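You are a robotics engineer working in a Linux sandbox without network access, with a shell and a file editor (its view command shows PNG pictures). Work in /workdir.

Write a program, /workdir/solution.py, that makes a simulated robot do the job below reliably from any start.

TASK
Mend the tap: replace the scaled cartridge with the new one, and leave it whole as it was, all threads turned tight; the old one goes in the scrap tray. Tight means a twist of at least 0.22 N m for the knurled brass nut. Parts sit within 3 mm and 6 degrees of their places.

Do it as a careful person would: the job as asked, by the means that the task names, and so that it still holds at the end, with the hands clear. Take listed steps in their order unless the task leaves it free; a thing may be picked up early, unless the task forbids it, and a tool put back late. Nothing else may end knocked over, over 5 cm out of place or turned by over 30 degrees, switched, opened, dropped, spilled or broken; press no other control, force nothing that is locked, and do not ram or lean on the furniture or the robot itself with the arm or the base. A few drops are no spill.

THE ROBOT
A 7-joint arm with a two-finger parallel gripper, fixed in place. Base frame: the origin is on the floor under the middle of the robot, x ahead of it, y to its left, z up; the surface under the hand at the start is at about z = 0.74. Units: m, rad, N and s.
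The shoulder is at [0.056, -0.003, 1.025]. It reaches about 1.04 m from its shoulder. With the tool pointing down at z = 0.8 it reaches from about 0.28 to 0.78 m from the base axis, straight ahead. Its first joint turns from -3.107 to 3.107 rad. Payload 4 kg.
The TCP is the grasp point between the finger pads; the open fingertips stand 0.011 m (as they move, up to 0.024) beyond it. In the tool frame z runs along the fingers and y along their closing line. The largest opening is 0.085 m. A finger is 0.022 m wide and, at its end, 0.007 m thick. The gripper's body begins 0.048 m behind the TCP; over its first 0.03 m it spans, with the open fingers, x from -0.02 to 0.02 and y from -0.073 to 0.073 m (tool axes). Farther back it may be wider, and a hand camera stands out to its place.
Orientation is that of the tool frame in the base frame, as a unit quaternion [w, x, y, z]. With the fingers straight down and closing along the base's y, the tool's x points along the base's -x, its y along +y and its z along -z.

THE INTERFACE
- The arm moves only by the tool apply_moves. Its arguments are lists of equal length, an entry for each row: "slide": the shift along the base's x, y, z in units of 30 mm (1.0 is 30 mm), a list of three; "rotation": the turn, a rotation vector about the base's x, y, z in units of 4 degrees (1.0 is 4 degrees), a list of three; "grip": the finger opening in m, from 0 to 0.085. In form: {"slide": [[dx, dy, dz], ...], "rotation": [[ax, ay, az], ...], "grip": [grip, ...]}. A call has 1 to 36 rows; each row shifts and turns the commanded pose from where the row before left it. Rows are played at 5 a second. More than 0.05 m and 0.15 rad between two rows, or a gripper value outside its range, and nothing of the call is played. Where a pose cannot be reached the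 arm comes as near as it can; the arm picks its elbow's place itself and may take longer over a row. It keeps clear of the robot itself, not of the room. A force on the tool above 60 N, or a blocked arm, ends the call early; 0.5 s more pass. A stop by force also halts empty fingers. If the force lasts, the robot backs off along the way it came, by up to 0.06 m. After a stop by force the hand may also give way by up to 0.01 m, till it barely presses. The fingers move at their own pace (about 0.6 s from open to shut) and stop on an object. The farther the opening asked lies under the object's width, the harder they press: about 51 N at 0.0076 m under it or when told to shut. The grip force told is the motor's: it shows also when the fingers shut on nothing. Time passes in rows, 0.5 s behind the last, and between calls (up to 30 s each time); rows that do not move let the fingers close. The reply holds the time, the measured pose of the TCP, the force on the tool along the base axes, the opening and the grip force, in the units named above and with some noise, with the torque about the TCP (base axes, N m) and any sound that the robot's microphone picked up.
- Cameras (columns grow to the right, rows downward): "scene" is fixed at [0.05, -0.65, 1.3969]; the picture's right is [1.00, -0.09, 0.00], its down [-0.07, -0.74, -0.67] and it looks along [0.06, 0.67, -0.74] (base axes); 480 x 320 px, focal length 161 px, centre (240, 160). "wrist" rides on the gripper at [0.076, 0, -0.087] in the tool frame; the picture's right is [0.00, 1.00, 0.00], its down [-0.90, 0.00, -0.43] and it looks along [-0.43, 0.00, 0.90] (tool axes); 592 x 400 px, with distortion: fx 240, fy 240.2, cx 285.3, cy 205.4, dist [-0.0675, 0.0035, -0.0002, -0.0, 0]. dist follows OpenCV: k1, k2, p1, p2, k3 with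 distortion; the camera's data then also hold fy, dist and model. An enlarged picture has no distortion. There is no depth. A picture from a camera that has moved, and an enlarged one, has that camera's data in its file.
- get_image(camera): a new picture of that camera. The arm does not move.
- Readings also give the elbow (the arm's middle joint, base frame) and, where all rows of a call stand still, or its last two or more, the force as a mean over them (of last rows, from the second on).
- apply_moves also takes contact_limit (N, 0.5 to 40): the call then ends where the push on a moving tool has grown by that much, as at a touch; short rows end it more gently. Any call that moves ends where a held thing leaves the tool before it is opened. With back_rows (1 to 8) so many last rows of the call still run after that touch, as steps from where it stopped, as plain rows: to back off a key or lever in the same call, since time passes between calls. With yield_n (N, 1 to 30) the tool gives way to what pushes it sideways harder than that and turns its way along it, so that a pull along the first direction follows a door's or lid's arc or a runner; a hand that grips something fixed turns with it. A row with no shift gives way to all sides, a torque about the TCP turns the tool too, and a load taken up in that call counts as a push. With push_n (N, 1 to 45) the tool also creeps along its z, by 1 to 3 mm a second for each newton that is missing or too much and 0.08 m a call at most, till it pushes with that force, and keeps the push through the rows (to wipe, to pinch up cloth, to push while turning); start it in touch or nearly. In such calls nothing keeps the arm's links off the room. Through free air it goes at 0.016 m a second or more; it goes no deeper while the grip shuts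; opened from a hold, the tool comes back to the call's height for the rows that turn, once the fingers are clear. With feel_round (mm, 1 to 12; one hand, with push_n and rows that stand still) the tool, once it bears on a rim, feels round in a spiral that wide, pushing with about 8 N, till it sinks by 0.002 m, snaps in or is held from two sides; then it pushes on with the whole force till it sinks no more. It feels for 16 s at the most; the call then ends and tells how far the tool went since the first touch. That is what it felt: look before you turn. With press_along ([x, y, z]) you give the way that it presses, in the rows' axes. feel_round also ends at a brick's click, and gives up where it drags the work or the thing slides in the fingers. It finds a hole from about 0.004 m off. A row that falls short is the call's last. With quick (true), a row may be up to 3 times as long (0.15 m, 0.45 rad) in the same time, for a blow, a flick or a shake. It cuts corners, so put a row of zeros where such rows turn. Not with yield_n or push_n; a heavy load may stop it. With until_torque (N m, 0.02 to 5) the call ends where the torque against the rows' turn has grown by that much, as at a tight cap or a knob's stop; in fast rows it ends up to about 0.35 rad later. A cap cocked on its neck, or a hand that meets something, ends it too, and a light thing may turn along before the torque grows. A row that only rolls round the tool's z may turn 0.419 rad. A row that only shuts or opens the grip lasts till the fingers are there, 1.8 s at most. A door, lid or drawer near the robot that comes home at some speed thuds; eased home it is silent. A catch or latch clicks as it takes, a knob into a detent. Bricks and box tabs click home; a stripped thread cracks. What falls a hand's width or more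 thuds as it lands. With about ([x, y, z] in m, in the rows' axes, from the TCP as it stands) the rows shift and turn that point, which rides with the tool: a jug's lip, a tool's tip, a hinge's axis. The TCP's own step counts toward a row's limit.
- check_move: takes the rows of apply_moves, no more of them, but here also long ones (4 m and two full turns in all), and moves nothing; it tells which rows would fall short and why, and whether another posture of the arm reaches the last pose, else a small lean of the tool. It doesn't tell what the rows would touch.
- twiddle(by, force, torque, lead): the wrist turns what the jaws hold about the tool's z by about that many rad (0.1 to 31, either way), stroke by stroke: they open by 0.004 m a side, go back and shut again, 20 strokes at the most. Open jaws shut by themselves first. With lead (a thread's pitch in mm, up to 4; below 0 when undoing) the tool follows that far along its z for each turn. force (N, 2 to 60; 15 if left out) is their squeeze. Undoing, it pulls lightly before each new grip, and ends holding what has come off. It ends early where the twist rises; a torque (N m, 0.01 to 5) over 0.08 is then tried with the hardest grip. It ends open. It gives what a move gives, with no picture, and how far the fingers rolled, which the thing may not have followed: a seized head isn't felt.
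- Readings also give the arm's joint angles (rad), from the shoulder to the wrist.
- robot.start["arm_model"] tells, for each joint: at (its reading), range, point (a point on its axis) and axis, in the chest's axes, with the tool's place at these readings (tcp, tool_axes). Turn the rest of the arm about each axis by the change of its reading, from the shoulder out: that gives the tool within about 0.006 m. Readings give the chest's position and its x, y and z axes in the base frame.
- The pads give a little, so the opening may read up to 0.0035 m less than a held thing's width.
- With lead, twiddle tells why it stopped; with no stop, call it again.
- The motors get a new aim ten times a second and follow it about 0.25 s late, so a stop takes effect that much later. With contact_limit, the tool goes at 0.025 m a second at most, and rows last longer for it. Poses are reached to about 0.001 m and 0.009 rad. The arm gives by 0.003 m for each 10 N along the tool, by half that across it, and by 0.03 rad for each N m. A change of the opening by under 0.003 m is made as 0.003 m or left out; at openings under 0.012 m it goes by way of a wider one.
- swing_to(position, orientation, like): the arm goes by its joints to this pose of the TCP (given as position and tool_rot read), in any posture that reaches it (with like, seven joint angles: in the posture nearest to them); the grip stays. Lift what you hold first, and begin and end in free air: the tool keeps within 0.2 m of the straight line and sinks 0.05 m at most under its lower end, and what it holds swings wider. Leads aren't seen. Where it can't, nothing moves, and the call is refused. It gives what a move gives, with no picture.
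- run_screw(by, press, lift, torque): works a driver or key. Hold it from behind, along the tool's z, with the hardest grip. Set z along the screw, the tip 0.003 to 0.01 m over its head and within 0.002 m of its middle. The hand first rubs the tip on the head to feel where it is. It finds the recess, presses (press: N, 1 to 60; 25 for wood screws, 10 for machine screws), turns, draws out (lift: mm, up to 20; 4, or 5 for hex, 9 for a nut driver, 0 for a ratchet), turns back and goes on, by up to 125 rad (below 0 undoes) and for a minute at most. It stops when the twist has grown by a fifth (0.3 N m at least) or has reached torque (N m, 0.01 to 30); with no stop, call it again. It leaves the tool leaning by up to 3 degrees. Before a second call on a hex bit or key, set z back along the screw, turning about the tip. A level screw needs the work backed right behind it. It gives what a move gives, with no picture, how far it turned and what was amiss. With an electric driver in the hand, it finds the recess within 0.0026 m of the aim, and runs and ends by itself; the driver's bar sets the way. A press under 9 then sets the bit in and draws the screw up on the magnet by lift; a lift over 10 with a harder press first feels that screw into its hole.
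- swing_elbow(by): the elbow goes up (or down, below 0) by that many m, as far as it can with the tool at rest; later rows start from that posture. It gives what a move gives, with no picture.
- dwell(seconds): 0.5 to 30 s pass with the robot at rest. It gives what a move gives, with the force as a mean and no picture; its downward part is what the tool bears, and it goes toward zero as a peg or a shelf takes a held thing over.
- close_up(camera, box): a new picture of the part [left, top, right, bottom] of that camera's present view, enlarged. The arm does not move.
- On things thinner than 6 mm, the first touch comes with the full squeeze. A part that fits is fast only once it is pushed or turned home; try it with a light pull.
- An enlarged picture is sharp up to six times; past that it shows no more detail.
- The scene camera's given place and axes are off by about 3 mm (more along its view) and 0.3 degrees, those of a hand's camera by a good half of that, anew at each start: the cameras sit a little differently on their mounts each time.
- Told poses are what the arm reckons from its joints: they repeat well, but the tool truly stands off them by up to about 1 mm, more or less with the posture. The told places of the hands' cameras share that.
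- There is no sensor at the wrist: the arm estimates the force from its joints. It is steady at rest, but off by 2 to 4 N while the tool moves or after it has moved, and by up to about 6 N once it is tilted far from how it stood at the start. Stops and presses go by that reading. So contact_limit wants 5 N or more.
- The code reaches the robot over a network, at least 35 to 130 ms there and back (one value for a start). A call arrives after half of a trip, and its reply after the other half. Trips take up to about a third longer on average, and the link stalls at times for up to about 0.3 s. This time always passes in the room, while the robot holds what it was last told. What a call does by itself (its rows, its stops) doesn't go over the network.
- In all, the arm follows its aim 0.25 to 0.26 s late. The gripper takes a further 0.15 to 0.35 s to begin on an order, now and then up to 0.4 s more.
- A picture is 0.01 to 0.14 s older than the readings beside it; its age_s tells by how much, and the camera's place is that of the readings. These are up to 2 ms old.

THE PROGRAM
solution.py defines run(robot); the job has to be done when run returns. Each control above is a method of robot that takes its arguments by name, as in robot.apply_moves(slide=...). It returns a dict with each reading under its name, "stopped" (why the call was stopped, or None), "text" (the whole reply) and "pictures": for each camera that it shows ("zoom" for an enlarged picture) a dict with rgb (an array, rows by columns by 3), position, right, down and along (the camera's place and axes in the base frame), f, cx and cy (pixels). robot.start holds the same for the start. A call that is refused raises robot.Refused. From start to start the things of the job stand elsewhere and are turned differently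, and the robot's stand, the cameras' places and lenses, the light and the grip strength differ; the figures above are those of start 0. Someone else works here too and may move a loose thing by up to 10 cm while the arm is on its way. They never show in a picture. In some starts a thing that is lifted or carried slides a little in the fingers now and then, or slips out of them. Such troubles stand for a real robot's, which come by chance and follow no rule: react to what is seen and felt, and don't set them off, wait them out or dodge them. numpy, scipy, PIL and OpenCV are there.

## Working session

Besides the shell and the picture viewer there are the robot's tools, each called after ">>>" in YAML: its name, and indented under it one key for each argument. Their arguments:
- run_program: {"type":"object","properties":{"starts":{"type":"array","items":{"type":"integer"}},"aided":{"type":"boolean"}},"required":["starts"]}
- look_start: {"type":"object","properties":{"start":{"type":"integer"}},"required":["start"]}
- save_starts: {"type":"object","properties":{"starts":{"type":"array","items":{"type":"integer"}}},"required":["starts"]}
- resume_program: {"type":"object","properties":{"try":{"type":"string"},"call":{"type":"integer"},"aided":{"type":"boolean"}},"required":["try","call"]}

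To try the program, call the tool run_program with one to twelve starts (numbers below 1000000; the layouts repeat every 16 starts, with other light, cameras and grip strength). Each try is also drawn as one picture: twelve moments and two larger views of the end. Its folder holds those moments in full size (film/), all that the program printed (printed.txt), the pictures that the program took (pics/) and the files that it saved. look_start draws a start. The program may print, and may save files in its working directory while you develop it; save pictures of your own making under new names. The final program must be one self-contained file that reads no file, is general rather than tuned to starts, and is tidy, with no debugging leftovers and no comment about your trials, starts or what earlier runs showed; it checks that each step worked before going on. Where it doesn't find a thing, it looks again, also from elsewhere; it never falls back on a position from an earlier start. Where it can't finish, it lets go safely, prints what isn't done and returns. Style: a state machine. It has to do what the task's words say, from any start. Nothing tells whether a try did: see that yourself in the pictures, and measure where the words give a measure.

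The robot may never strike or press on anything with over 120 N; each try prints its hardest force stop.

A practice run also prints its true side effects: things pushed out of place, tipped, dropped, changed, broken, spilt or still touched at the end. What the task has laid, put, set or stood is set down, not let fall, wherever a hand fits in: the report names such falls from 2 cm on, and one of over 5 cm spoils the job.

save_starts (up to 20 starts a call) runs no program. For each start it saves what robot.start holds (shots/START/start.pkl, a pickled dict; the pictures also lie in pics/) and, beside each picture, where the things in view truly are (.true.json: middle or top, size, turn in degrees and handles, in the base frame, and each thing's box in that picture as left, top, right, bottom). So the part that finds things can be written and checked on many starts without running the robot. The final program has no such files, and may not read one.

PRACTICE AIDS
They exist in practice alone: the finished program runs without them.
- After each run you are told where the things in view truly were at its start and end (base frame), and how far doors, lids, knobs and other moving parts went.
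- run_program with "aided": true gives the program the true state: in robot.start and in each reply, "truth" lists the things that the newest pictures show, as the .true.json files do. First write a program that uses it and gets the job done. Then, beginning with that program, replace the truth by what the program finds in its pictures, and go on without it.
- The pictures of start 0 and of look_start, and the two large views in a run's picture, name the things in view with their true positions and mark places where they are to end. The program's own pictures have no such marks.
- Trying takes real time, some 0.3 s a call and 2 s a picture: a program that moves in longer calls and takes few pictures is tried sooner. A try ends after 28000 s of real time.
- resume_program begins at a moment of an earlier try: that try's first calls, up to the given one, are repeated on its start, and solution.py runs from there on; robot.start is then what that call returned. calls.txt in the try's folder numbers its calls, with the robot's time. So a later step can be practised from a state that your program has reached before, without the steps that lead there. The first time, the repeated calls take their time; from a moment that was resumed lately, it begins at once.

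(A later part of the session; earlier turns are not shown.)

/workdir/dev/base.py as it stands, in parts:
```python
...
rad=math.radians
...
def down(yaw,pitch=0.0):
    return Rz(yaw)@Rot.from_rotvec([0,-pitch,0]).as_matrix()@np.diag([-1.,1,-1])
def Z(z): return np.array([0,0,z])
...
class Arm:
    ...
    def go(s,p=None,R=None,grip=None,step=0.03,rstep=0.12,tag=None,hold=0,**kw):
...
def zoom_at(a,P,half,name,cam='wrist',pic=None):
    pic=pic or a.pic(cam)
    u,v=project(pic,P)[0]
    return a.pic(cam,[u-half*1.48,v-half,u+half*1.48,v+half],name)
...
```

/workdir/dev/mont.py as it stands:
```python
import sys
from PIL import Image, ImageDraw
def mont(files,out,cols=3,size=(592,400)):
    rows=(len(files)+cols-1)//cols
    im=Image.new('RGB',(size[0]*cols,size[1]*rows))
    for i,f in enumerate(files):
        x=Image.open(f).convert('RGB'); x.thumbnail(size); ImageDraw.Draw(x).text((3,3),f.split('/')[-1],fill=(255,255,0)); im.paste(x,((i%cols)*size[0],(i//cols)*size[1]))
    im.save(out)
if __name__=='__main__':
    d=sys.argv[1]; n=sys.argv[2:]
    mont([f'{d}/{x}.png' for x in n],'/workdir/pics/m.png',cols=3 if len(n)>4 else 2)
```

>>> run_program:
  starts: [1,2,3,4]
  aided: true

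```text
start 1: the program ran to its end; ended at 59 s after 38 calls; force stops 0; side effects: wt dome is still touched; picture: runs/013_start1/film.png
truly, at the start (base frame, m): new cartridge middle [0.668, -0.373, 0.779], turned 155.0 degrees; chrome dome middle [0.559, -0.488, 0.848], turned -135.0 degrees; tap lever middle [0.535, -0.464, 0.886], turned -135.0 degrees; scrap tray top [0.37, -0.617, 0.744], turned -135.0 degrees
truly, at the end (base frame, m): new cartridge middle [0.668, -0.373, 0.779], turned 155.0 degrees; red limit ring middle [0.559, -0.488, 0.863], turned -135.0 degrees; knurled brass nut middle [0.559, -0.488, 0.841], turned -135.0 degrees; chrome dome middle [0.558, -0.487, 0.946], turned -135.0 degrees; tap lever middle [0.506, -0.223, 0.757], turned -135.0 degrees; scaled cartridge middle [0.56, -0.489, 0.847], turned -135.0 degrees; scrap tray top [0.37, -0.617, 0.744], turned -135.0 degrees; leaflet middle [0.658, -0.722, 0.873], turned -146.0 degrees; scrap tray middle [0.37, -0.617, 0.755], turned -135.0 degrees
[-1.374, 1.03, -1.138, 1.642, 1.742, 0.78, -1.243] [0.1211, -0.3531, 1.2459]
grip 17s p 553.2 -482.1 891.3 e 0.1 -0.2 -0.3 yaw 135.2 tl 26.3 -26.2 F -2.4 0.6 -0.3 M 0.11 -0.25 0.15 g 46.7 41.9
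POP -0.3 ['5/0.0', '12/0.0', '15/0.4']
   T tap lever [0.535, -0.465, 0.946] -135.0 1 [0.928, 0.963]
[-1.342, 1.065, -1.049, 1.665, 1.84, 0.728, -1.346] [0.1349, -0.3581, 1.2341]
grip 50s p 553.0 -481.8 851.0 e 0.3 -0.5 0.0 yaw 135.3 tl 26.1 -26.1 F -1.5 0.0 -0.7 M 0.12 -0.14 0.17 g 54.0 44.9
POP -0.7 ['5/0.0', '12/0.0']
   T chrome dome [0.558, -0.487, 0.946] -135.0 0 [0.926, 0.965]

start 2: the program ran to its end; ended at 66 s after 43 calls; force stops 0; side effects: wt dome is still touched; picture: runs/013_start2/film.png
truly, at the start (base frame, m): new cartridge middle [0.564, -0.567, 0.779], turned 133.0 degrees; chrome dome middle [0.453, -0.523, 0.848], turned -135.0 degrees; tap lever middle [0.429, -0.5, 0.886], turned -135.0 degrees; scrap tray top [0.264, -0.653, 0.744], turned -135.0 degrees
truly, at the end (base frame, m): new cartridge middle [0.564, -0.567, 0.779], turned 133.0 degrees; red limit ring middle [0.453, -0.523, 0.863], turned -135.0 degrees; knurled brass nut middle [0.453, -0.523, 0.841], turned -135.0 degrees; chrome dome middle [0.453, -0.524, 0.946], turned -135.0 degrees; tap lever middle [0.401, -0.26, 0.757], turned -135.0 degrees; scaled cartridge middle [0.454, -0.524, 0.847], turned -135.0 degrees; scrap tray top [0.264, -0.653, 0.744], turned -135.0 degrees; scrap tray middle [0.264, -0.653, 0.755], turned -135.0 degrees; leaflet middle [0.644, -0.771, 0.873], turned -121.0 degrees
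[-1.653, 1.004, -1.187, 1.782, 1.737, 0.688, -1.133] [0.022, -0.3501, 1.256]
grip 20s p 446.9 -517.2 890.8 e 0.4 -0.1 0.2 yaw 134.7 tl 25.7 -26.2 F -0.9 2.2 1.7 M -0.05 -0.24 0.02 g 46.8 39.5
POP 1.7 ['4/0.1', '11/0.1', '17/0.1', '20/0.1', '23/0.2']
   T tap lever [0.43, -0.499, 0.946] -135.0 0 [0.93, 0.963]
[-1.623, 1.044, -1.096, 1.81, 1.883, 0.632, -1.269] [0.032, -0.3601, 1.2421]
grip 55s p 447.0 -517.4 851.6 e 0.3 0.1 -0.6 yaw 134.8 tl 26.0 -26.0 F -2.6 2.6 3.6 M 0.06 0.17 0.07 g 54.0 43.4
POP 3.6 ['4/0.0', '9/0.0', '13/0.0', '18/0.0']
   T chrome dome [0.453, -0.524, 0.946] -135.0 0 [0.927, 0.966]

start 3: the program ran to its end; ended at 63 s after 43 calls; force stops 0; side effects: wt dome is still touched; picture: runs/013_start3/film.png
truly, at the start (base frame, m): new cartridge middle [0.554, -0.393, 0.779], turned -83.0 degrees; chrome dome middle [0.382, -0.452, 0.848], turned -135.0 degrees; tap lever middle [0.358, -0.429, 0.886], turned -135.0 degrees; scrap tray top [0.193, -0.582, 0.744], turned -135.0 degrees
truly, at the end (base frame, m): new cartridge middle [0.554, -0.393, 0.779], turned -83.0 degrees; red limit ring middle [0.382, -0.452, 0.863], turned -135.0 degrees; knurled brass nut middle [0.382, -0.452, 0.841], turned -135.0 degrees; chrome dome middle [0.382, -0.452, 0.947], turned -135.0 degrees; tap lever middle [0.417, -0.36, 0.754], turned -131.0 degrees; scaled cartridge middle [0.383, -0.454, 0.847], turned -135.0 degrees; scrap tray top [0.193, -0.582, 0.744], turned -135.0 degrees; scrap tray middle [0.193, -0.582, 0.755], turned -135.0 degrees; leaflet middle [0.537, -0.776, 0.873], turned -132.0 degrees
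[-1.206, 0.489, -0.206, 2.128, 0.487, -0.164, -0.241] [0.1251, -0.1859, 1.397]
grip 19s p 376.0 -446.0 891.4 e 0.3 -0.3 -0.4 yaw 134.8 tl 26.1 -26.1 F -1.3 0.9 1.3 M 0.11 0.13 0.05 g 46.8 39.1
POP 1.3 ['6/0.0', '12/0.0', '17/0.0', '21/0.1', '24/0.1']
   T tap lever [0.358, -0.429, 0.946] -135.0 0 [0.929, 0.962]
[-1.833, 1.127, -1.335, 2.133, 2.059, 0.874, -1.401] [-0.0479, -0.362, 1.2111]
grip 54s p 376.6 -446.4 851.3 e -0.3 0.1 -0.3 yaw 134.9 tl 26.0 -26.1 F -1.9 2.2 1.2 M -0.02 0.15 0.11 g 54.0 42.7
POP 1.2 ['6/0.0', '11/0.0']
   T chrome dome [0.381, -0.452, 0.947] -135.0 0 [0.928, 0.967]

start 4: the program ran to its end; ended at 61 s after 43 calls; force stops 0; side effects: wt dome is still touched; picture: runs/013_start4/film.png
truly, at the start (base frame, m): new cartridge middle [0.331, -0.215, 0.779], turned 34.0 degrees; chrome dome middle [0.382, -0.453, 0.848], turned -135.0 degrees; tap lever middle [0.358, -0.429, 0.886], turned -135.0 degrees; scrap tray top [0.193, -0.582, 0.744], turned -135.0 degrees
truly, at the end (base frame, m): new cartridge middle [0.226, -0.299, 0.756], turned 63.0 degrees; red limit ring middle [0.382, -0.453, 0.863], turned -135.0 degrees; knurled brass nut middle [0.382, -0.453, 0.841], turned -135.0 degrees; chrome dome middle [0.381, -0.452, 0.947], turned -135.0 degrees; tap lever middle [0.533, -0.04, 0.757], turned 178.0 degrees; scaled cartridge middle [0.383, -0.454, 0.847], turned -135.0 degrees; scrap tray top [0.193, -0.582, 0.744], turned -135.0 degrees; scrap tray middle [0.193, -0.582, 0.755], turned -135.0 degrees; leaflet middle [0.496, -0.717, 0.873], turned -134.0 degrees
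[-1.833, 0.911, -1.255, 2.107, 1.918, 0.679, -1.388] [-0.035, -0.315, 1.2879]
grip 21s p 376.2 -446.6 890.9 e 0.1 -0.7 0.1 yaw 135.0 tl 26.0 -26.2 F 0.9 0.0 -0.1 M 0.11 0.1 -0.07 g 46.8 49.6
POP -0.1 ['6/0.0', '14/0.1', '19/0.1', '23/0.1']
   T tap lever [0.358, -0.429, 0.946] -135.0 0 [0.929, 0.963]
[-1.827, 1.121, -1.33, 2.128, 2.047, 0.874, -1.391] [-0.0449, -0.3611, 1.2139]
grip 52s p 376.5 -446.8 851.5 e -0.2 -0.5 -0.5 yaw 135.1 tl 25.7 -26.0 F 0.6 1.4 2.4 M -0.07 0.04 -0.05 g 54.0 49.6
POP 2.4 ['5/0.0', '13/0.0']
   T chrome dome [0.381, -0.452, 0.947] -135.0 0 [0.927, 0.966]
```

```bash
cd /workdir; cat runs/013_start3/calls.txt | sed -n 14,32p | tr '\n' ';'; ls runs/013_start3/film; python3 dev/mont.py runs/013_start3 lever lever_s dome dome_s
```

```text
14 21.8 s apply_moves;15 23.2 s apply_moves;16 24.6 s apply_moves;17 25.9 s apply_moves;18 27.5 s apply_moves;19 30.0 s apply_moves;20 30.1 s get_image;21 35.1 s apply_moves;22 35.9 s apply_moves;23 36.7 s apply_moves;24 37.6 s apply_moves;25 39.0 s apply_moves;26 40.4 s apply_moves;27 42.7 s apply_moves;28 44.9 s apply_moves;29 47.0 s apply_moves;30 47.8 s apply_moves;31 48.8 s apply_moves;32 49.5 s apply_moves;00_0s.png
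01_5s.png
02_14s.png
03_19s.png
04_25s.png
05_30s.png
06_35s.png
07_40s.png
08_47s.png
09_54s.png
10_63s.png
11_63s.png
```

View /workdir/runs/013_start3/film.png

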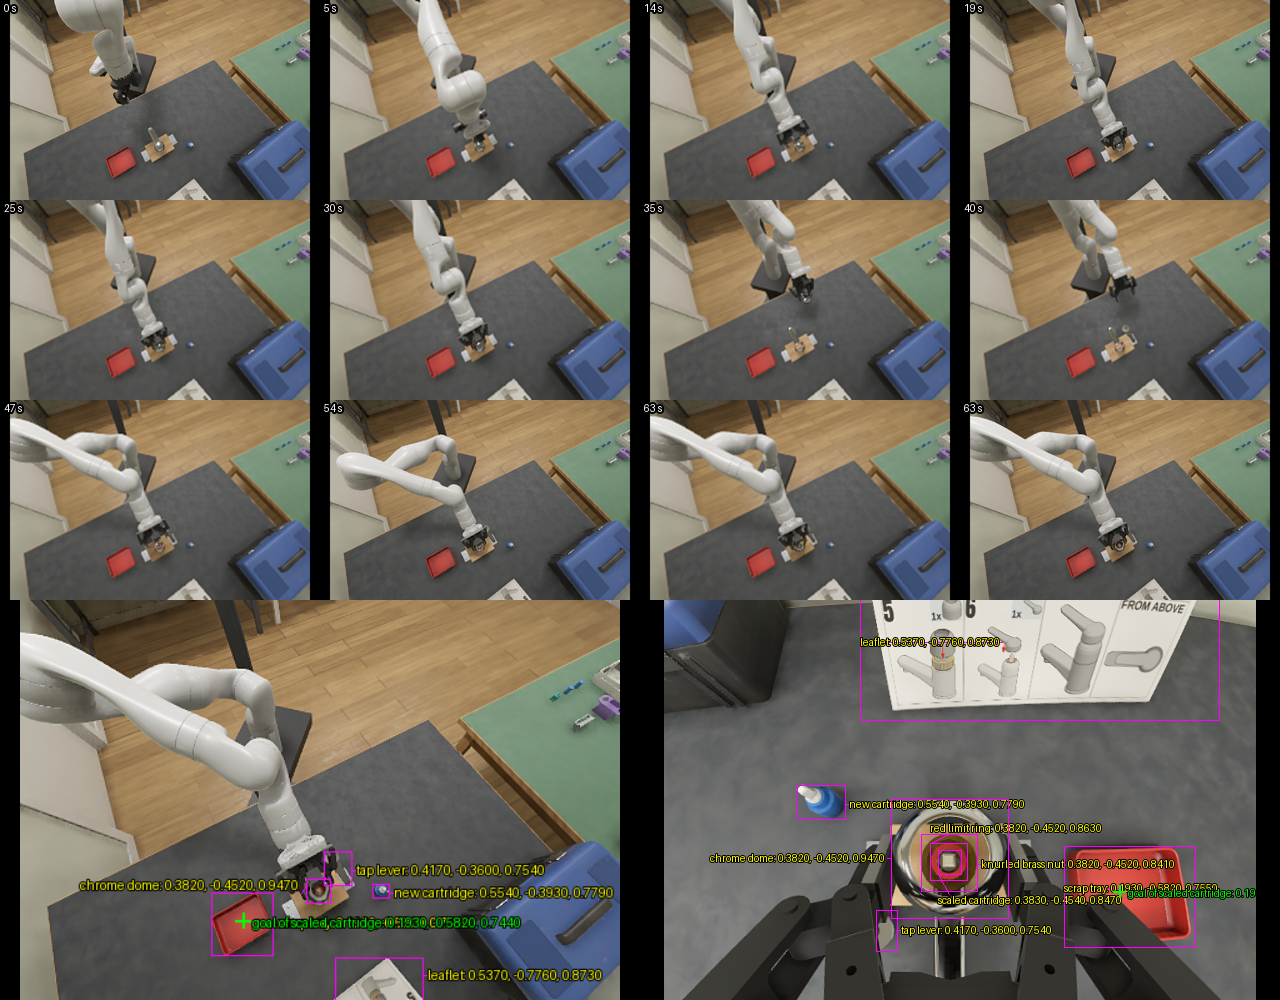

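View /workdir/pics/m.png

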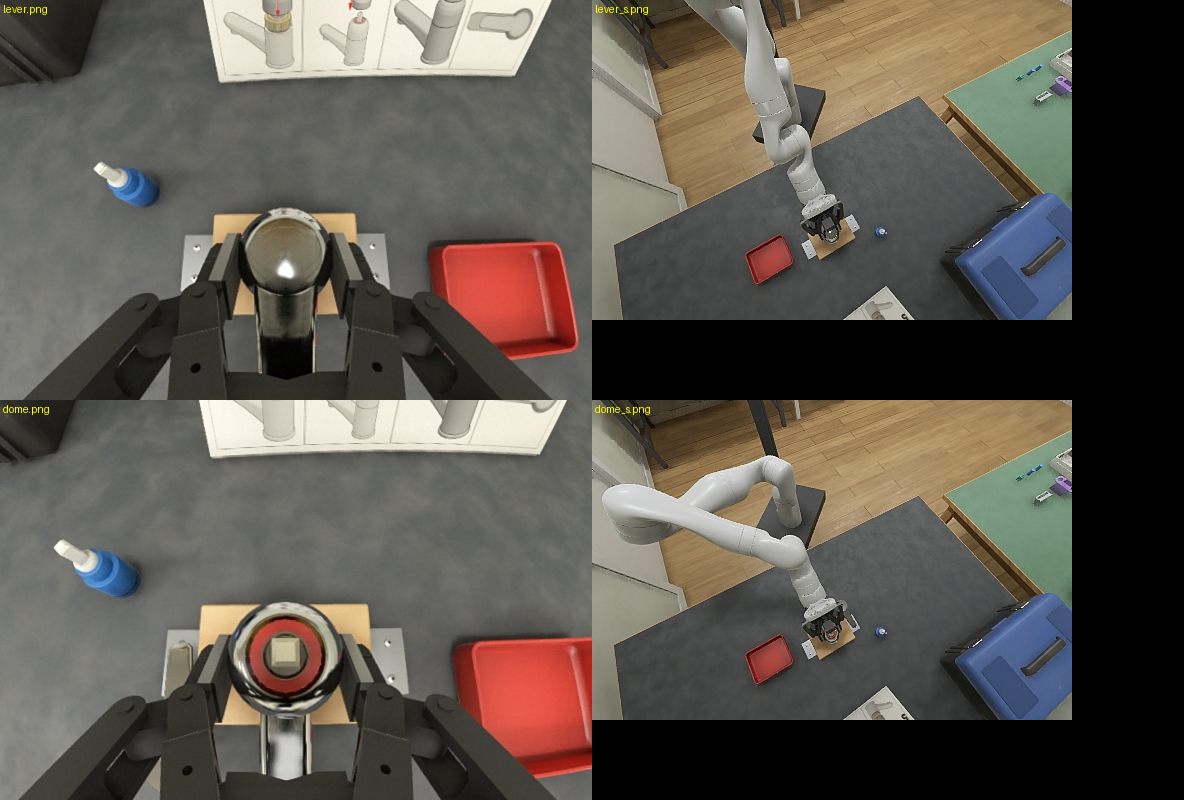

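```bash
cd /workdir; cat > dev/e1.py <<'E'
def run(robot):
    a=Arm(robot)
    T=np.array([0.4525,-0.4526,0.0])
    f=np.array([1,-1,0])/2**.5; l=np.array([-f[1],f[0],0])
    a.go(T+Z(0.94),step=0.005)
    a.go(T+Z(0.94),down(rad(-135)))
    a.go(T+Z(0.94),down(rad(135)))
    N=T-f*0.25+l*0.12
    a.go(N+Z(0.96)); a.go(N+Z(0.775)); a.go(N+Z(0.75),contact_limit=6,step=0.002)
    a.go(grip=0.085); a.go(N+Z(0.96)); a.go(T+Z(0.96))
    for y in (135,45,-30,45,135,225,300):
        a.go(T+Z(0.92),down(rad(y)),hold=2)
        zoom_at(a,T+Z(0.76),95,'blk%d'%y)
    a.go(T+Z(0.92),down(rad(225))); a.go(T+Z(0.92),down(rad(135)))
    a.go(T+Z(0.93),down(rad(135),-rad(30)),hold=2); zoom_at(a,T+Z(0.76),95,'blkt')
    a.go(T+Z(0.96),down(rad(135)))
    def side(P,yaw,name,zc,half=60,z=0.81):
        d=np.array([math.cos(rad(yaw)),math.sin(rad(yaw)),0])
        a.go(P-d*0.07+Z(0.95),down(rad(yaw),rad(0))); a.go(P-d*0.07+Z(0.95),down(rad(yaw),rad(40)))
        a.go(P-d*0.07+Z(z),hold=2); zoom_at(a,P+Z(zc),half,name)
        a.go(P-d*0.07+Z(0.95)); a.go(P-d*0.07+Z(0.95),down(rad(yaw)))
    side(N,45,'s_nut',0.75,50)
    side(np.array([0.5227,-0.0993,0]),0,'s_ring',0.745,35)
    side(np.array([0.5945,-0.1694,0]),-30,'s_dome',0.76,55)
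    a.go(T+Z(0.96),down(rad(45)))
    side(np.array([0.5224,-0.2400,0])-f*0.03,45,'s_lever',0.757,75)
    side(T,45,'s_tap',0.85,75,0.88)
E
cat dev/base.py dev/e1.py > solution.py
```

```text
(no output)
```

>>> resume_program:
  try: "006_start0"
  call: 67
  aided: true

```text
start 0: the program ran to its end; ended at 326 s after 72 calls; force stops 0; side effects: none; picture: runs/014_start0/film.png
truly, at the start (base frame, m): new cartridge middle [0.323, -0.442, 0.779], turned 59.0 degrees; chrome dome middle [0.453, -0.452, 0.848], turned -135.0 degrees; tap lever middle [0.429, -0.429, 0.886], turned -135.0 degrees; scrap tray top [0.264, -0.582, 0.744], turned -135.0 degrees
truly, at the end (base frame, m): new cartridge middle [0.323, -0.442, 0.779], turned 59.0 degrees; red limit ring middle [0.523, -0.099, 0.745], turned -135.0 degrees; knurled brass nut middle [0.361, -0.191, 0.749], turned -135.0 degrees; chrome dome middle [0.595, -0.169, 0.759], turned -135.0 degrees; tap lever middle [0.499, -0.217, 0.757], turned -135.0 degrees; scaled cartridge middle [0.454, -0.454, 0.847], turned -135.0 degrees; scrap tray top [0.264, -0.582, 0.744], turned -135.0 degrees; scrap tray middle [0.264, -0.582, 0.755], turned -135.0 degrees; leaflet middle [0.694, -0.707, 0.873], turned -129.0 degrees
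```

```bash
cd /workdir; python3 dev/mont.py runs/014_start0 blk135 blk45 blk-30 blkt s_nut s_ring s_dome s_lever s_tap; python3 -c "
import pickle
p=pickle.load(open('runs/014_start0/blk135.pkl','rb')); print({k:v for k,v in p[0].items() if k!='rgb'}); print({k:v for k,v in p[1].items() if k!='truth'})
p=pickle.load(open('runs/014_start0/s_nut.pkl','rb')); print({k:v for k,v in p[0].items() if k!='rgb'})"
```

```text
{'position': array([ 0.5067, -0.5065,  1.006 ]), 'right': array([-0.7032, -0.7109,  0.0059]), 'down': array([-0.6395,  0.6362,  0.4315]), 'along': array([-0.3105,  0.2997, -0.9021]), 'f': 482.8, 'cx': 299.9, 'cy': 275.0, 'age_s': 0.094}
{'stopped': None, 'text': '2.01 times; it has an f, cx and cy of its own', '2.01 times; it has an f, cx and cy of its own': ''}
{'position': array([ 0.2302, -0.321 ,  0.8275]), 'right': array([-7.074e-01,  7.068e-01,  3.000e-04]), 'down': array([0.2946, 0.2946, 0.9091]), 'along': array([ 0.6424,  0.6432, -0.4167]), 'f': 949.2, 'cx': 301.1, 'cy': 172.9, 'age_s': 0.077}
```

View /workdir/pics/m.png

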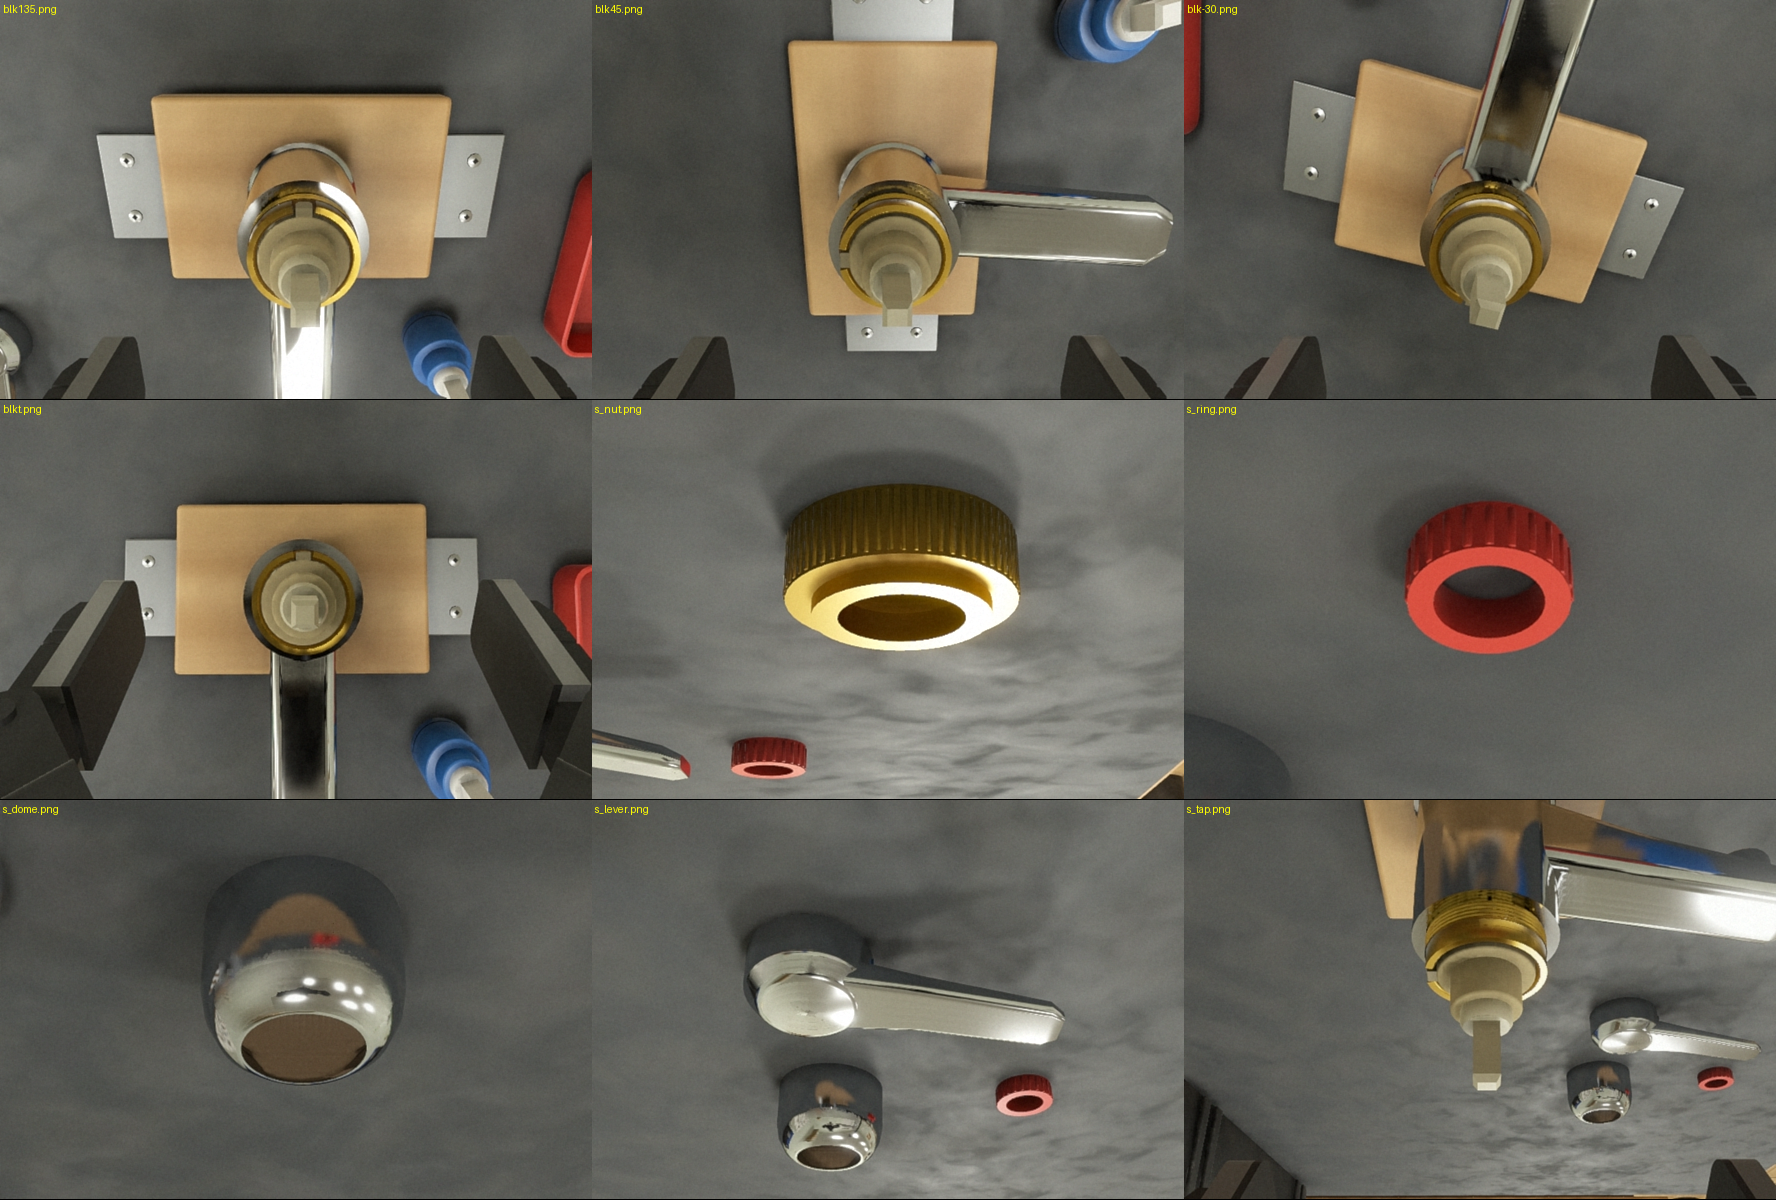

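```bash
cd /workdir; cat > dev/meas.py <<'E'
import pickle, numpy as np, cv2
from scipy.spatial.transform import Rotation as Rot
from scipy.optimize import least_squares
from scipy.ndimage import map_coordinates
np.set_printoptions(precision=2,suppress=True,linewidth=160)
CAM=np.array([[0,1,0],[-0.9026,0,-0.4304],[-0.4304,0,0.9026]]).T
def load(n):
    d=pickle.load(open('/workdir/runs/'+n+'.pkl','rb')); p=d[0]
    A=np.array([p['right'],p['down'],p['along']]).T
    u,_,vt=np.linalg.svd(A); A=u@vt
    return dict(rgb=p['rgb'],pos=p['position'],A=A,f=p['f'],cx=p['cx'],cy=p['cy'],R=A@CAM.T,name=n)
def cam(v,c): return v['pos']+v['R']@c[:3]*1e-3, v['R']@Rot.from_rotvec(np.radians(c[3:])).as_matrix()@v['R'].T@v['A']
def proj(v,c,P):
    o,A=cam(v,c); d=(P-o)@A; return np.stack([v['cx']+v['f']*d[...,0]/d[...,2],v['cy']+v['f']*d[...,1]/d[...,2]],-1)
def back(v,c,uv,z):
    o,A=cam(v,c); d=A@np.array([(uv[0]-v['cx'])/v['f'],(uv[1]-v['cy'])/v['f'],1]); return o+d*(z-o[2])/d[2]
def circ(r,z,a0=0,a1=360,n=48):
    a=np.radians(np.linspace(a0,a1,n,endpoint=False)); return np.c_[r*np.cos(a),r*np.sin(a),z+0*a],np.c_[-np.sin(a),np.cos(a),0*a]
def seg(p,q,n=12):
    p,q=np.array(p,float),np.array(q,float); t=np.linspace(0.06,0.94,n)[:,None]; return p+(q-p)*t,np.tile((q-p)/np.linalg.norm(q-p),(n,1))
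def world(pr,xy,z0,yaw):
    R=Rot.from_euler('z',yaw,degrees=True).as_matrix()
    return np.vstack([p for p,t in pr])@R.T*1e-3+[xy[0]*1e-3,xy[1]*1e-3,z0*1e-3],np.vstack([t for p,t in pr])@R.T
def edges(v,c,P,T,w):
    uv=proj(v,c,P); t=proj(v,c,P+T*1e-4)-uv; t/=np.linalg.norm(t,axis=1)[:,None]; n=np.c_[-t[:,1],t[:,0]]
    s=np.arange(-w-1,w+1.01,0.25); im=cv2.GaussianBlur(v['rgb'].astype(np.float32),(0,0),0.7)
    pr=0
    for k in (-1.5,0,1.5):
        q=uv[:,None]+s[None,:,None]*n[:,None]+k*t[:,None]
        pr=pr+np.stack([map_coordinates(im[...,ch],[q[...,1]-0.5,q[...,0]-0.5],order=1,mode='nearest') for ch in range(3)],-1)/3
    g=np.linalg.norm(pr[:,8:]-pr[:,:-8],axis=-1); s=s[4:-4]
    k=(g*np.exp(-0.5*(s/w)**2)).argmax(1); ok=(g[np.arange(len(k)),k]>12)&(k>0)&(k<len(s)-1)
    return uv+n*s[k][:,None],n,ok
def fit(views,model,x0,free,ws=(6,4,2.5,2),prior=None):
    x=dict(x0)
    for w in ws:
        obs=[]
        for i,v in enumerate(views):
            P,T,c=model(x,i,v); obs.append(edges(v,c,P,T,w))
        def res(z):
            y=dict(x); y.update(zip(free,z)); r=[]
            for i,v in enumerate(views):
                P,T,c=model(y,i,v); e,n,ok=obs[i]; r.append((((proj(v,c,P)-e)*n).sum(1))[ok])
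            r.append([(y[k]-x0[k])/s*0.5 for k,s in (prior or {}).items()])
            return np.concatenate(r)
        s=least_squares(res,[x[k] for k in free],loss='cauchy',f_scale=0.5,diff_step=None,x_scale='jac'); x.update(zip(free,s.x))
    print({k:round(float(x[k]),2) for k in free},'med',np.median(abs(s.fun)).round(2))
    return x
def show(views,model,x,out='/workdir/pics/m.png',cols=3):
    ims=[]
    for i,v in enumerate(views):
        P,T,c=model(x,i,v); im=v['rgb'].copy()
        for u in proj(v,c,P): cv2.circle(im,tuple(((u-0.5)*16).astype(int)),14,(0,255,0),-1,cv2.LINE_AA,4)
        ims.append(cv2.copyMakeBorder(im,0,400,0,592,0)[:400,:592])
    while len(ims)%cols: ims.append(ims[0]*0)
    cv2.imwrite(out,np.vstack([np.hstack(ims[i:i+cols]) for i in range(0,len(ims),cols)])[:,:,::-1])
E
cat > dev/m1.py <<'E'
from meas import *
V=[load('014_start0/'+n) for n in ('blk135','blk45','blk-30','blk225','blk300','blkt')]
c=np.zeros(6); T=np.array([.4525,-.4526,0]); Rt=Rot.from_euler('z',135,degrees=True).as_matrix()
for uv,z in (((152,96),.76),((451,97),.76),((173,277),.76),((430,277),.76),((97,135),.743),((504,135),.743),((114,237),.743),((488,237),.743),((127,160),.744),((474,160),.744),((135,216),.744),((465,216),.744)):
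    print(uv,(back(V[0],c,uv,z)-T)@Rt*1e3)
def model(x,i,v):
    a,b,h=x['a'],x['b'],x['h']; pa,pb,ph=x['pa'],x['pb'],x['ph']; o=x['o']
    pr=[]
    for s in (1,-1):
        pr+=[seg([o+s*a,-b,h],[o+s*a,-25,h]),seg([o+s*a,25,h],[o+s*a,b,h]),seg([o-a,s*b,h],[o+a,s*b,h],20),seg([o-pa,s*pb,ph],[o+pa,s*pb,ph],20)]
        pr+=[seg([o+t*pa,s*(b+6),ph],[o+t*pa,s*pb,ph]) for t in (1,-1)]
    P,Tn=world(pr,(x['x'],x['y']),740,x['yaw'])
    Q,U=world([circ(x['rc'],x['zc'])],(x['x'],x['y']),740,x['yaw'])
    return np.vstack([P,Q]),np.vstack([Tn,U]),np.array([x['c%d'%k] for k in range(6)])
x0=dict(x=452.5,y=-452.6,yaw=135,a=45,b=70,h=18,pa=28,pb=101,ph=2,o=0,rc=9,zc=124,**{'c%d'%k:0 for k in range(6)})
if __name__=='__main__': show(V,model,x0)
E
cd dev; python3 m1.py
```

```text
(152, 96) [-53.62 -69.48 760.  ]
(451, 97) [-53.87  74.04 760.  ]
(173, 277) [ 42.67 -69.82 760.  ]
(430, 277) [ 42.29  75.65 760.  ]
(97, 135) [ -32.46 -105.78  743.  ]
(504, 135) [-33.42 110.08 743.  ]
(114, 237) [  25.19 -106.05  743.  ]
(488, 237) [ 24.5  111.63 743.  ]
(127, 160) [-19.58 -91.55 744.  ]
(474, 160) [-20.35  95.86 744.  ]
(135, 216) [ 12.03 -91.72 744.  ]
(465, 216) [ 11.39  95.85 744.  ]
```

```bash
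cd /workdir/dev; cat > m1.py <<'E'
from meas import *
V=[load('014_start0/'+n) for n in ('blk135','blk45','blk-30','blk225','blk300','blkt')]
def model(x,i,v):
    a,b,h=x['a'],x['b'],x['h']; pa,pb,ph=x['pa'],x['pb'],x['ph']; o=x['o']
    pr=[]
    for s in (1,-1):
        pr+=[seg([o+s*a,-b,h],[o+s*a,-30,h]),seg([o+s*a,30,h],[o+s*a,b,h]),seg([o-a,s*b,h],[o+a,s*b,h],20),seg([o-pa,s*pb,ph],[o+pa,s*pb,ph],20)]
        pr+=[seg([o+t*pa,s*(b+8),ph],[o+t*pa,s*pb,ph]) for t in (1,-1)]
    pr+=[circ(x['rn'],x['zn'],n=60)]
    P,Tn=world(pr,(x['x'],x['y']),740,x['yaw'])
    return P,Tn,np.array([x['c%d'%k] for k in range(6)])
x0=dict(x=452.5,y=-452.6,yaw=135,a=48,b=72,h=20,pa=29,pb=108.5,ph=3,o=-3,rn=20.5,zn=101,**{'c%d'%k:0 for k in range(6)})
x0['c1']=-2.2; x0['c0']=-1
cs=['c%d'%k for k in range(6)]
pri=dict(c0=2,c1=2,c2=2,c3=.2,c4=.2,c5=.2,ph=0.1)
x=fit(V,model,x0,['x','y','yaw','o','c0','c1'],ws=(10,8,6))
x=fit(V,model,x,['x','y','yaw','o','a','b','h','pa','pb','rn','zn']+cs,ws=(6,4,3,2,2),prior=dict(c3=.2,c4=.2,c5=.2))
show(V,model,x)
E
python3 m1.py
```

```text
{'x': 450.59, 'y': -451.0, 'yaw': 135.25, 'o': -2.75, 'c0': -4.36, 'c1': -2.05} med 0.78
{'x': 450.06, 'y': -450.63, 'yaw': 135.06, 'o': -3.25, 'a': 49.84, 'b': 74.69, 'h': 15.48, 'pa': 29.58, 'pb': 109.56, 'rn': 20.32, 'zn': 103.21, 'c0': -3.16, 'c1': -2.22, 'c2': -3.08, 'c3': -0.07, 'c4': 0.05, 'c5': 0.17} med 0.25
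```

View /workdir/pics/m.png

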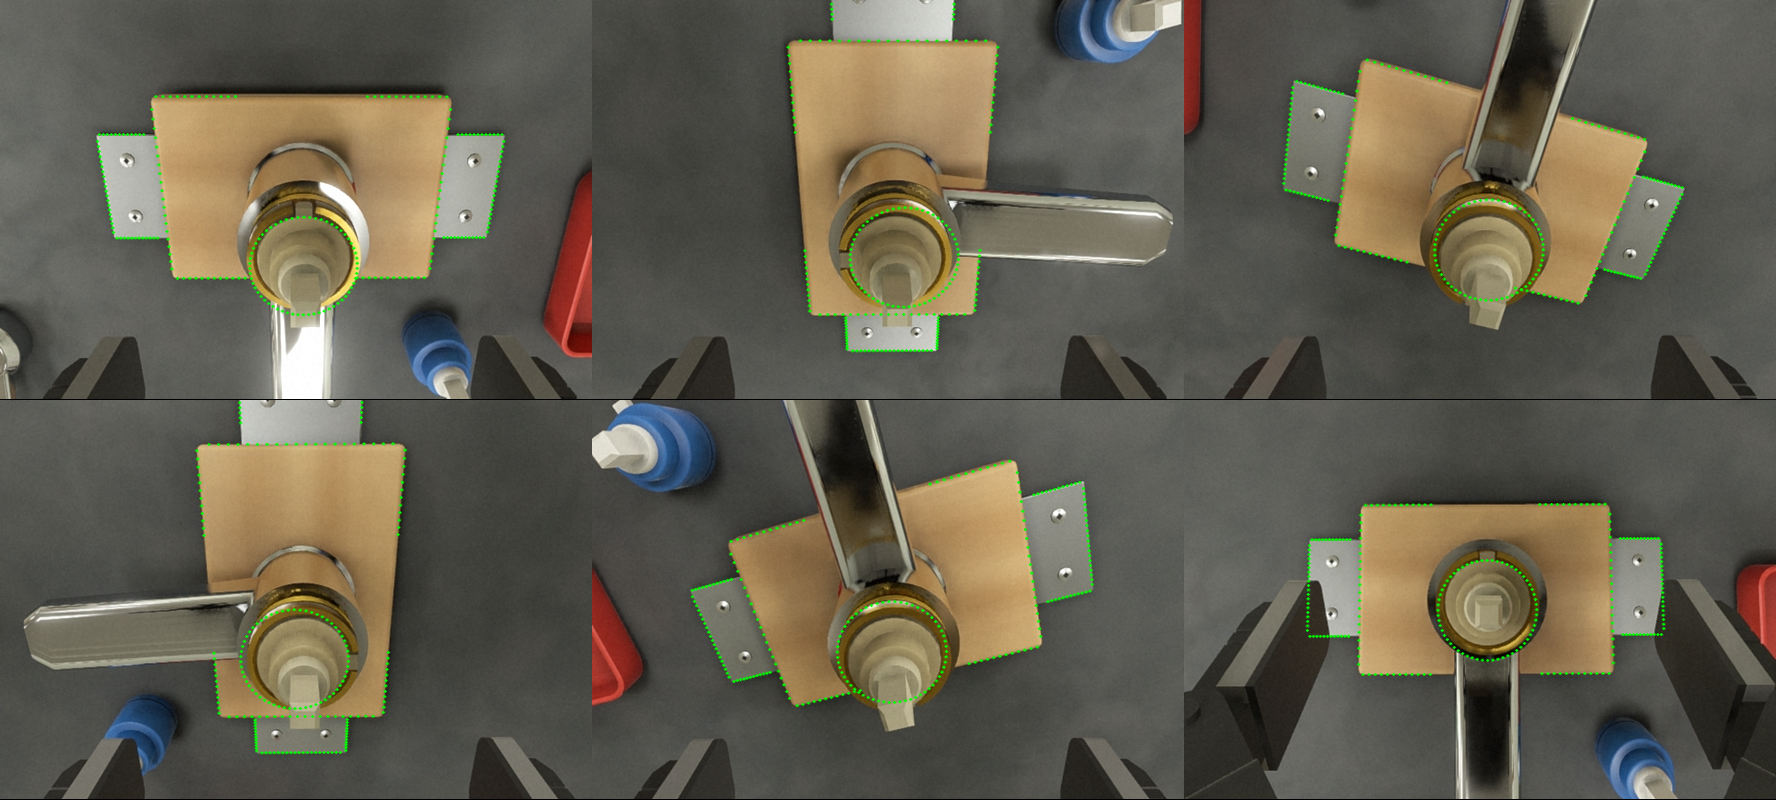

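```bash
cd /workdir/dev; cat > m2.py <<'E'
from meas import *
V=[load('014_start0/'+n) for n in ('blk135','blk45','blk-30','blk225','blk300','blkt')]
def model(x,i,v):
    a,b,h=x['a'],x['b'],x['h']; pa,pb,ph=x['pa'],x['pb'],x['ph']; o=0
    pr=[]
    for s in (1,-1):
        pr+=[seg([o+s*a,-b,h],[o+s*a,-30,h]),seg([o+s*a,30,h],[o+s*a,b,h]),seg([o-a,s*b,h],[o+a,s*b,h],20),seg([o-pa,s*pb,ph],[o+pa,s*pb,ph],20)]
        pr+=[seg([o+t*pa,s*(b+8),ph],[o+t*pa,s*pb,ph]) for t in (1,-1)]
    P,Tn=world(pr,(x['x'],x['y']),740,x['yaw'])
    return P,Tn,np.array([x['c%d'%k] for k in range(6)])
x0=dict(x=452.4,y=-452.9,yaw=135,a=49.8,b=74.7,h=15.5,pa=29.6,pb=109.6,ph=3,c0=-3.1,c1=-2.2,c2=-3,c3=0,c4=0,c5=0)
cs=['c%d'%k for k in range(6)]
x=fit(V,model,x0,['x','y','yaw','a','b','h','pa','pb']+cs,ws=(3,2,2))
x0.update(pa=30,pb=110)
x=fit(V,model,x0,['x','y','yaw','a','b','h','ph']+cs,ws=(3,2,2))
c=np.array([x[k] for k in cs]); np.save('c0.npy',c)
def rz(n,xy,u,vs):
    v=load(n); o,A=cam(v,c); ax=np.array(xy)*1e-3; d=ax-o[:2]; D=np.linalg.norm(d); d/=D
    for name,(v1,v2) in vs.items():
        s=[]
        for vv in (v1,v2):
            if vv is None: continue
            r=A@np.array([(u-v['cx'])/v['f'],(vv-v['cy'])/v['f'],1]); s.append((r[:2]@d)/r[2])
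        if len(s)==2:
            dz=2*D/(s[0]+s[1]); print(n,name,'r %.1f z %.1f'%((s[1]-s[0])*dz/2*1e3,(o[2]+dz-.74)*1e3))
rz('014_start0/s_nut',(360.6,-191.1),310,dict(hole=(195,241),boss=(182,250),knurl=(152,243)))
rz('014_start0/s_ring',(522.7,-99.3),305,dict(hole=(165,238),out=(147,253)))
rz('014_start0/s_dome',(594.5,-169.4),304,dict(hole=(214,281)))
rz('006_start0/dome',(594.5,-169.4),308,dict(hole=(156,300)))
rz('006_start0/lever',(522.4,-240),310,dict(top=(121,270)))
rz('008_start0/nut',(360.6,-191.1),309,dict(hole=(133,243),knurl=(76,277)))
rz('006_start0/ring',(522.7,-99.3),310,dict(hole=(134,209),out=(115,226)))
E
python3 m2.py
```

```text
{'x': 452.36, 'y': -452.92, 'yaw': 135.04, 'a': 49.86, 'b': 74.71, 'h': 15.55, 'pa': 29.59, 'pb': 109.61, 'c0': -3.36, 'c1': -2.12, 'c2': -3.32, 'c3': -0.05, 'c4': 0.1, 'c5': 0.18} med 0.23
{'x': 452.35, 'y': -452.92, 'yaw': 135.05, 'a': 50.14, 'b': 75.15, 'h': 14.53, 'ph': 2.22, 'c0': -2.41, 'c1': -2.25, 'c2': -3.56, 'c3': -0.08, 'c4': -0.01, 'c5': 0.17} med 0.25
014_start0/s_nut hole r 12.9 z 18.0
014_start0/s_nut boss r 19.0 z 17.9
014_start0/s_nut knurl r 24.4 z 14.1
014_start0/s_ring hole r 9.6 z 8.9
014_start0/s_ring out r 13.9 z 8.9
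014_start0/s_dome hole r 15.4 z 38.0
006_start0/dome hole r 16.2 z 37.3
006_start0/lever top r 17.8 z 21.4
008_start0/nut hole r 13.2 z 17.7
008_start0/nut knurl r 24.5 z 13.9
006_start0/ring hole r 9.5 z 8.7
006_start0/ring out r 14.0 z 8.7
```

```bash
cd /workdir/dev; cat > m3.py <<'E'
from meas import *
c=np.load('c0.npy')
def azim(v,x):
    d=v['pos'][:2]*1e3-[x['x'],x['y']]; return np.degrees(np.arctan2(d[1],d[0]))-x['yaw']
allv=[];allm=[]
def go(names,prims,x0,free,ws=(5,3,2,2)):
    V=[load(n) for n in names]
    def model(x,i,v): return (*world(prims(x,azim(v,x)),(x['x'],x['y']),740+x.get('dz',0),x['yaw']),c)
    x=fit(V,model,x0,['x','y']+free,ws)
    for i,v in enumerate(V): allv.append(v); allm.append(model(x,i,v))
    return x
go(['014_start0/s_nut','008_start0/nut'],lambda x,a:[circ(x['r1'],x['z1']),circ(x['r2'],x['z1']),circ(x['r3'],x['z3'],a-110,a+110),circ(x['r4'],0,a-60,a+60,20)],dict(x=360.6,y=-191.1,yaw=0,r1=13,z1=18,r2=19,r3=24.4,z3=14,r4=24.5),['r1','z1','r2','r3','z3','r4'])
go(['014_start0/s_dome','006_start0/dome'],lambda x,a:[circ(x['r1'],x['z1']),circ(x['r4'],0,a-60,a+60,20)],dict(x=594.5,y=-169.4,yaw=0,r1=15.8,z1=38,r4=27),['r1','z1','r4'])
def lev(x,a): return [circ(x['r1'],x['z1']),circ(x['r4'],0,a-60,a+60,20),seg([24,x['w0'],x['h0']],[82,x['w1'],x['h1']],20),seg([24,-x['w0'],x['h0']],[82,-x['w1'],x['h1']],20)]
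x=go(['014_start0/s_lever','006_start0/lever'],lev,dict(x=522.4,y=-240,yaw=135,r1=17.8,z1=22,r4=23.5,w0=14,w1=11,h0=21,h1=30),['r1','z1','r4','w0','w1','h0','h1','yaw'])
def cart(x,a): return [circ(17.5,0,a-50,a+50,20),circ(x['r1'],x['z1'],a-120,a+120),circ(x['r2'],x['z2'],a-120,a+120),circ(x['r3'],x['z3'],a-120,a+120)]
go(['007_start0/new0','007_start0/new1','003_start0/cart2_z'],cart,dict(x=324.3,y=-442.8,yaw=149,r1=17.2,z1=34,r2=11.7,z2=50,r3=8.7,z3=56),['r1','z1','r2','z2','r3','z3'])
show(allv,lambda x,i,v:allm[i],None)
E
python3 m3.py
```

```text
{'x': 360.48, 'y': -191.24, 'r1': 13.34, 'z1': 18.04, 'r2': 19.02, 'r3': 24.53, 'z3': 14.54, 'r4': 24.9} med 0.25
{'x': 594.37, 'y': -169.79, 'r1': 15.99, 'z1': 38.25, 'r4': 27.32} med 0.28
{'x': 522.72, 'y': -240.04, 'r1': 17.84, 'z1': 21.75, 'r4': 23.68, 'w0': 13.35, 'w1': 11.44, 'h0': 20.32, 'h1': 30.54, 'yaw': 135.66} med 0.34
{'x': 324.24, 'y': -443.16, 'r1': 17.45, 'z1': 35.18, 'r2': 12.25, 'z2': 48.93, 'r3': 8.13, 'z3': 55.76} med 0.31
```

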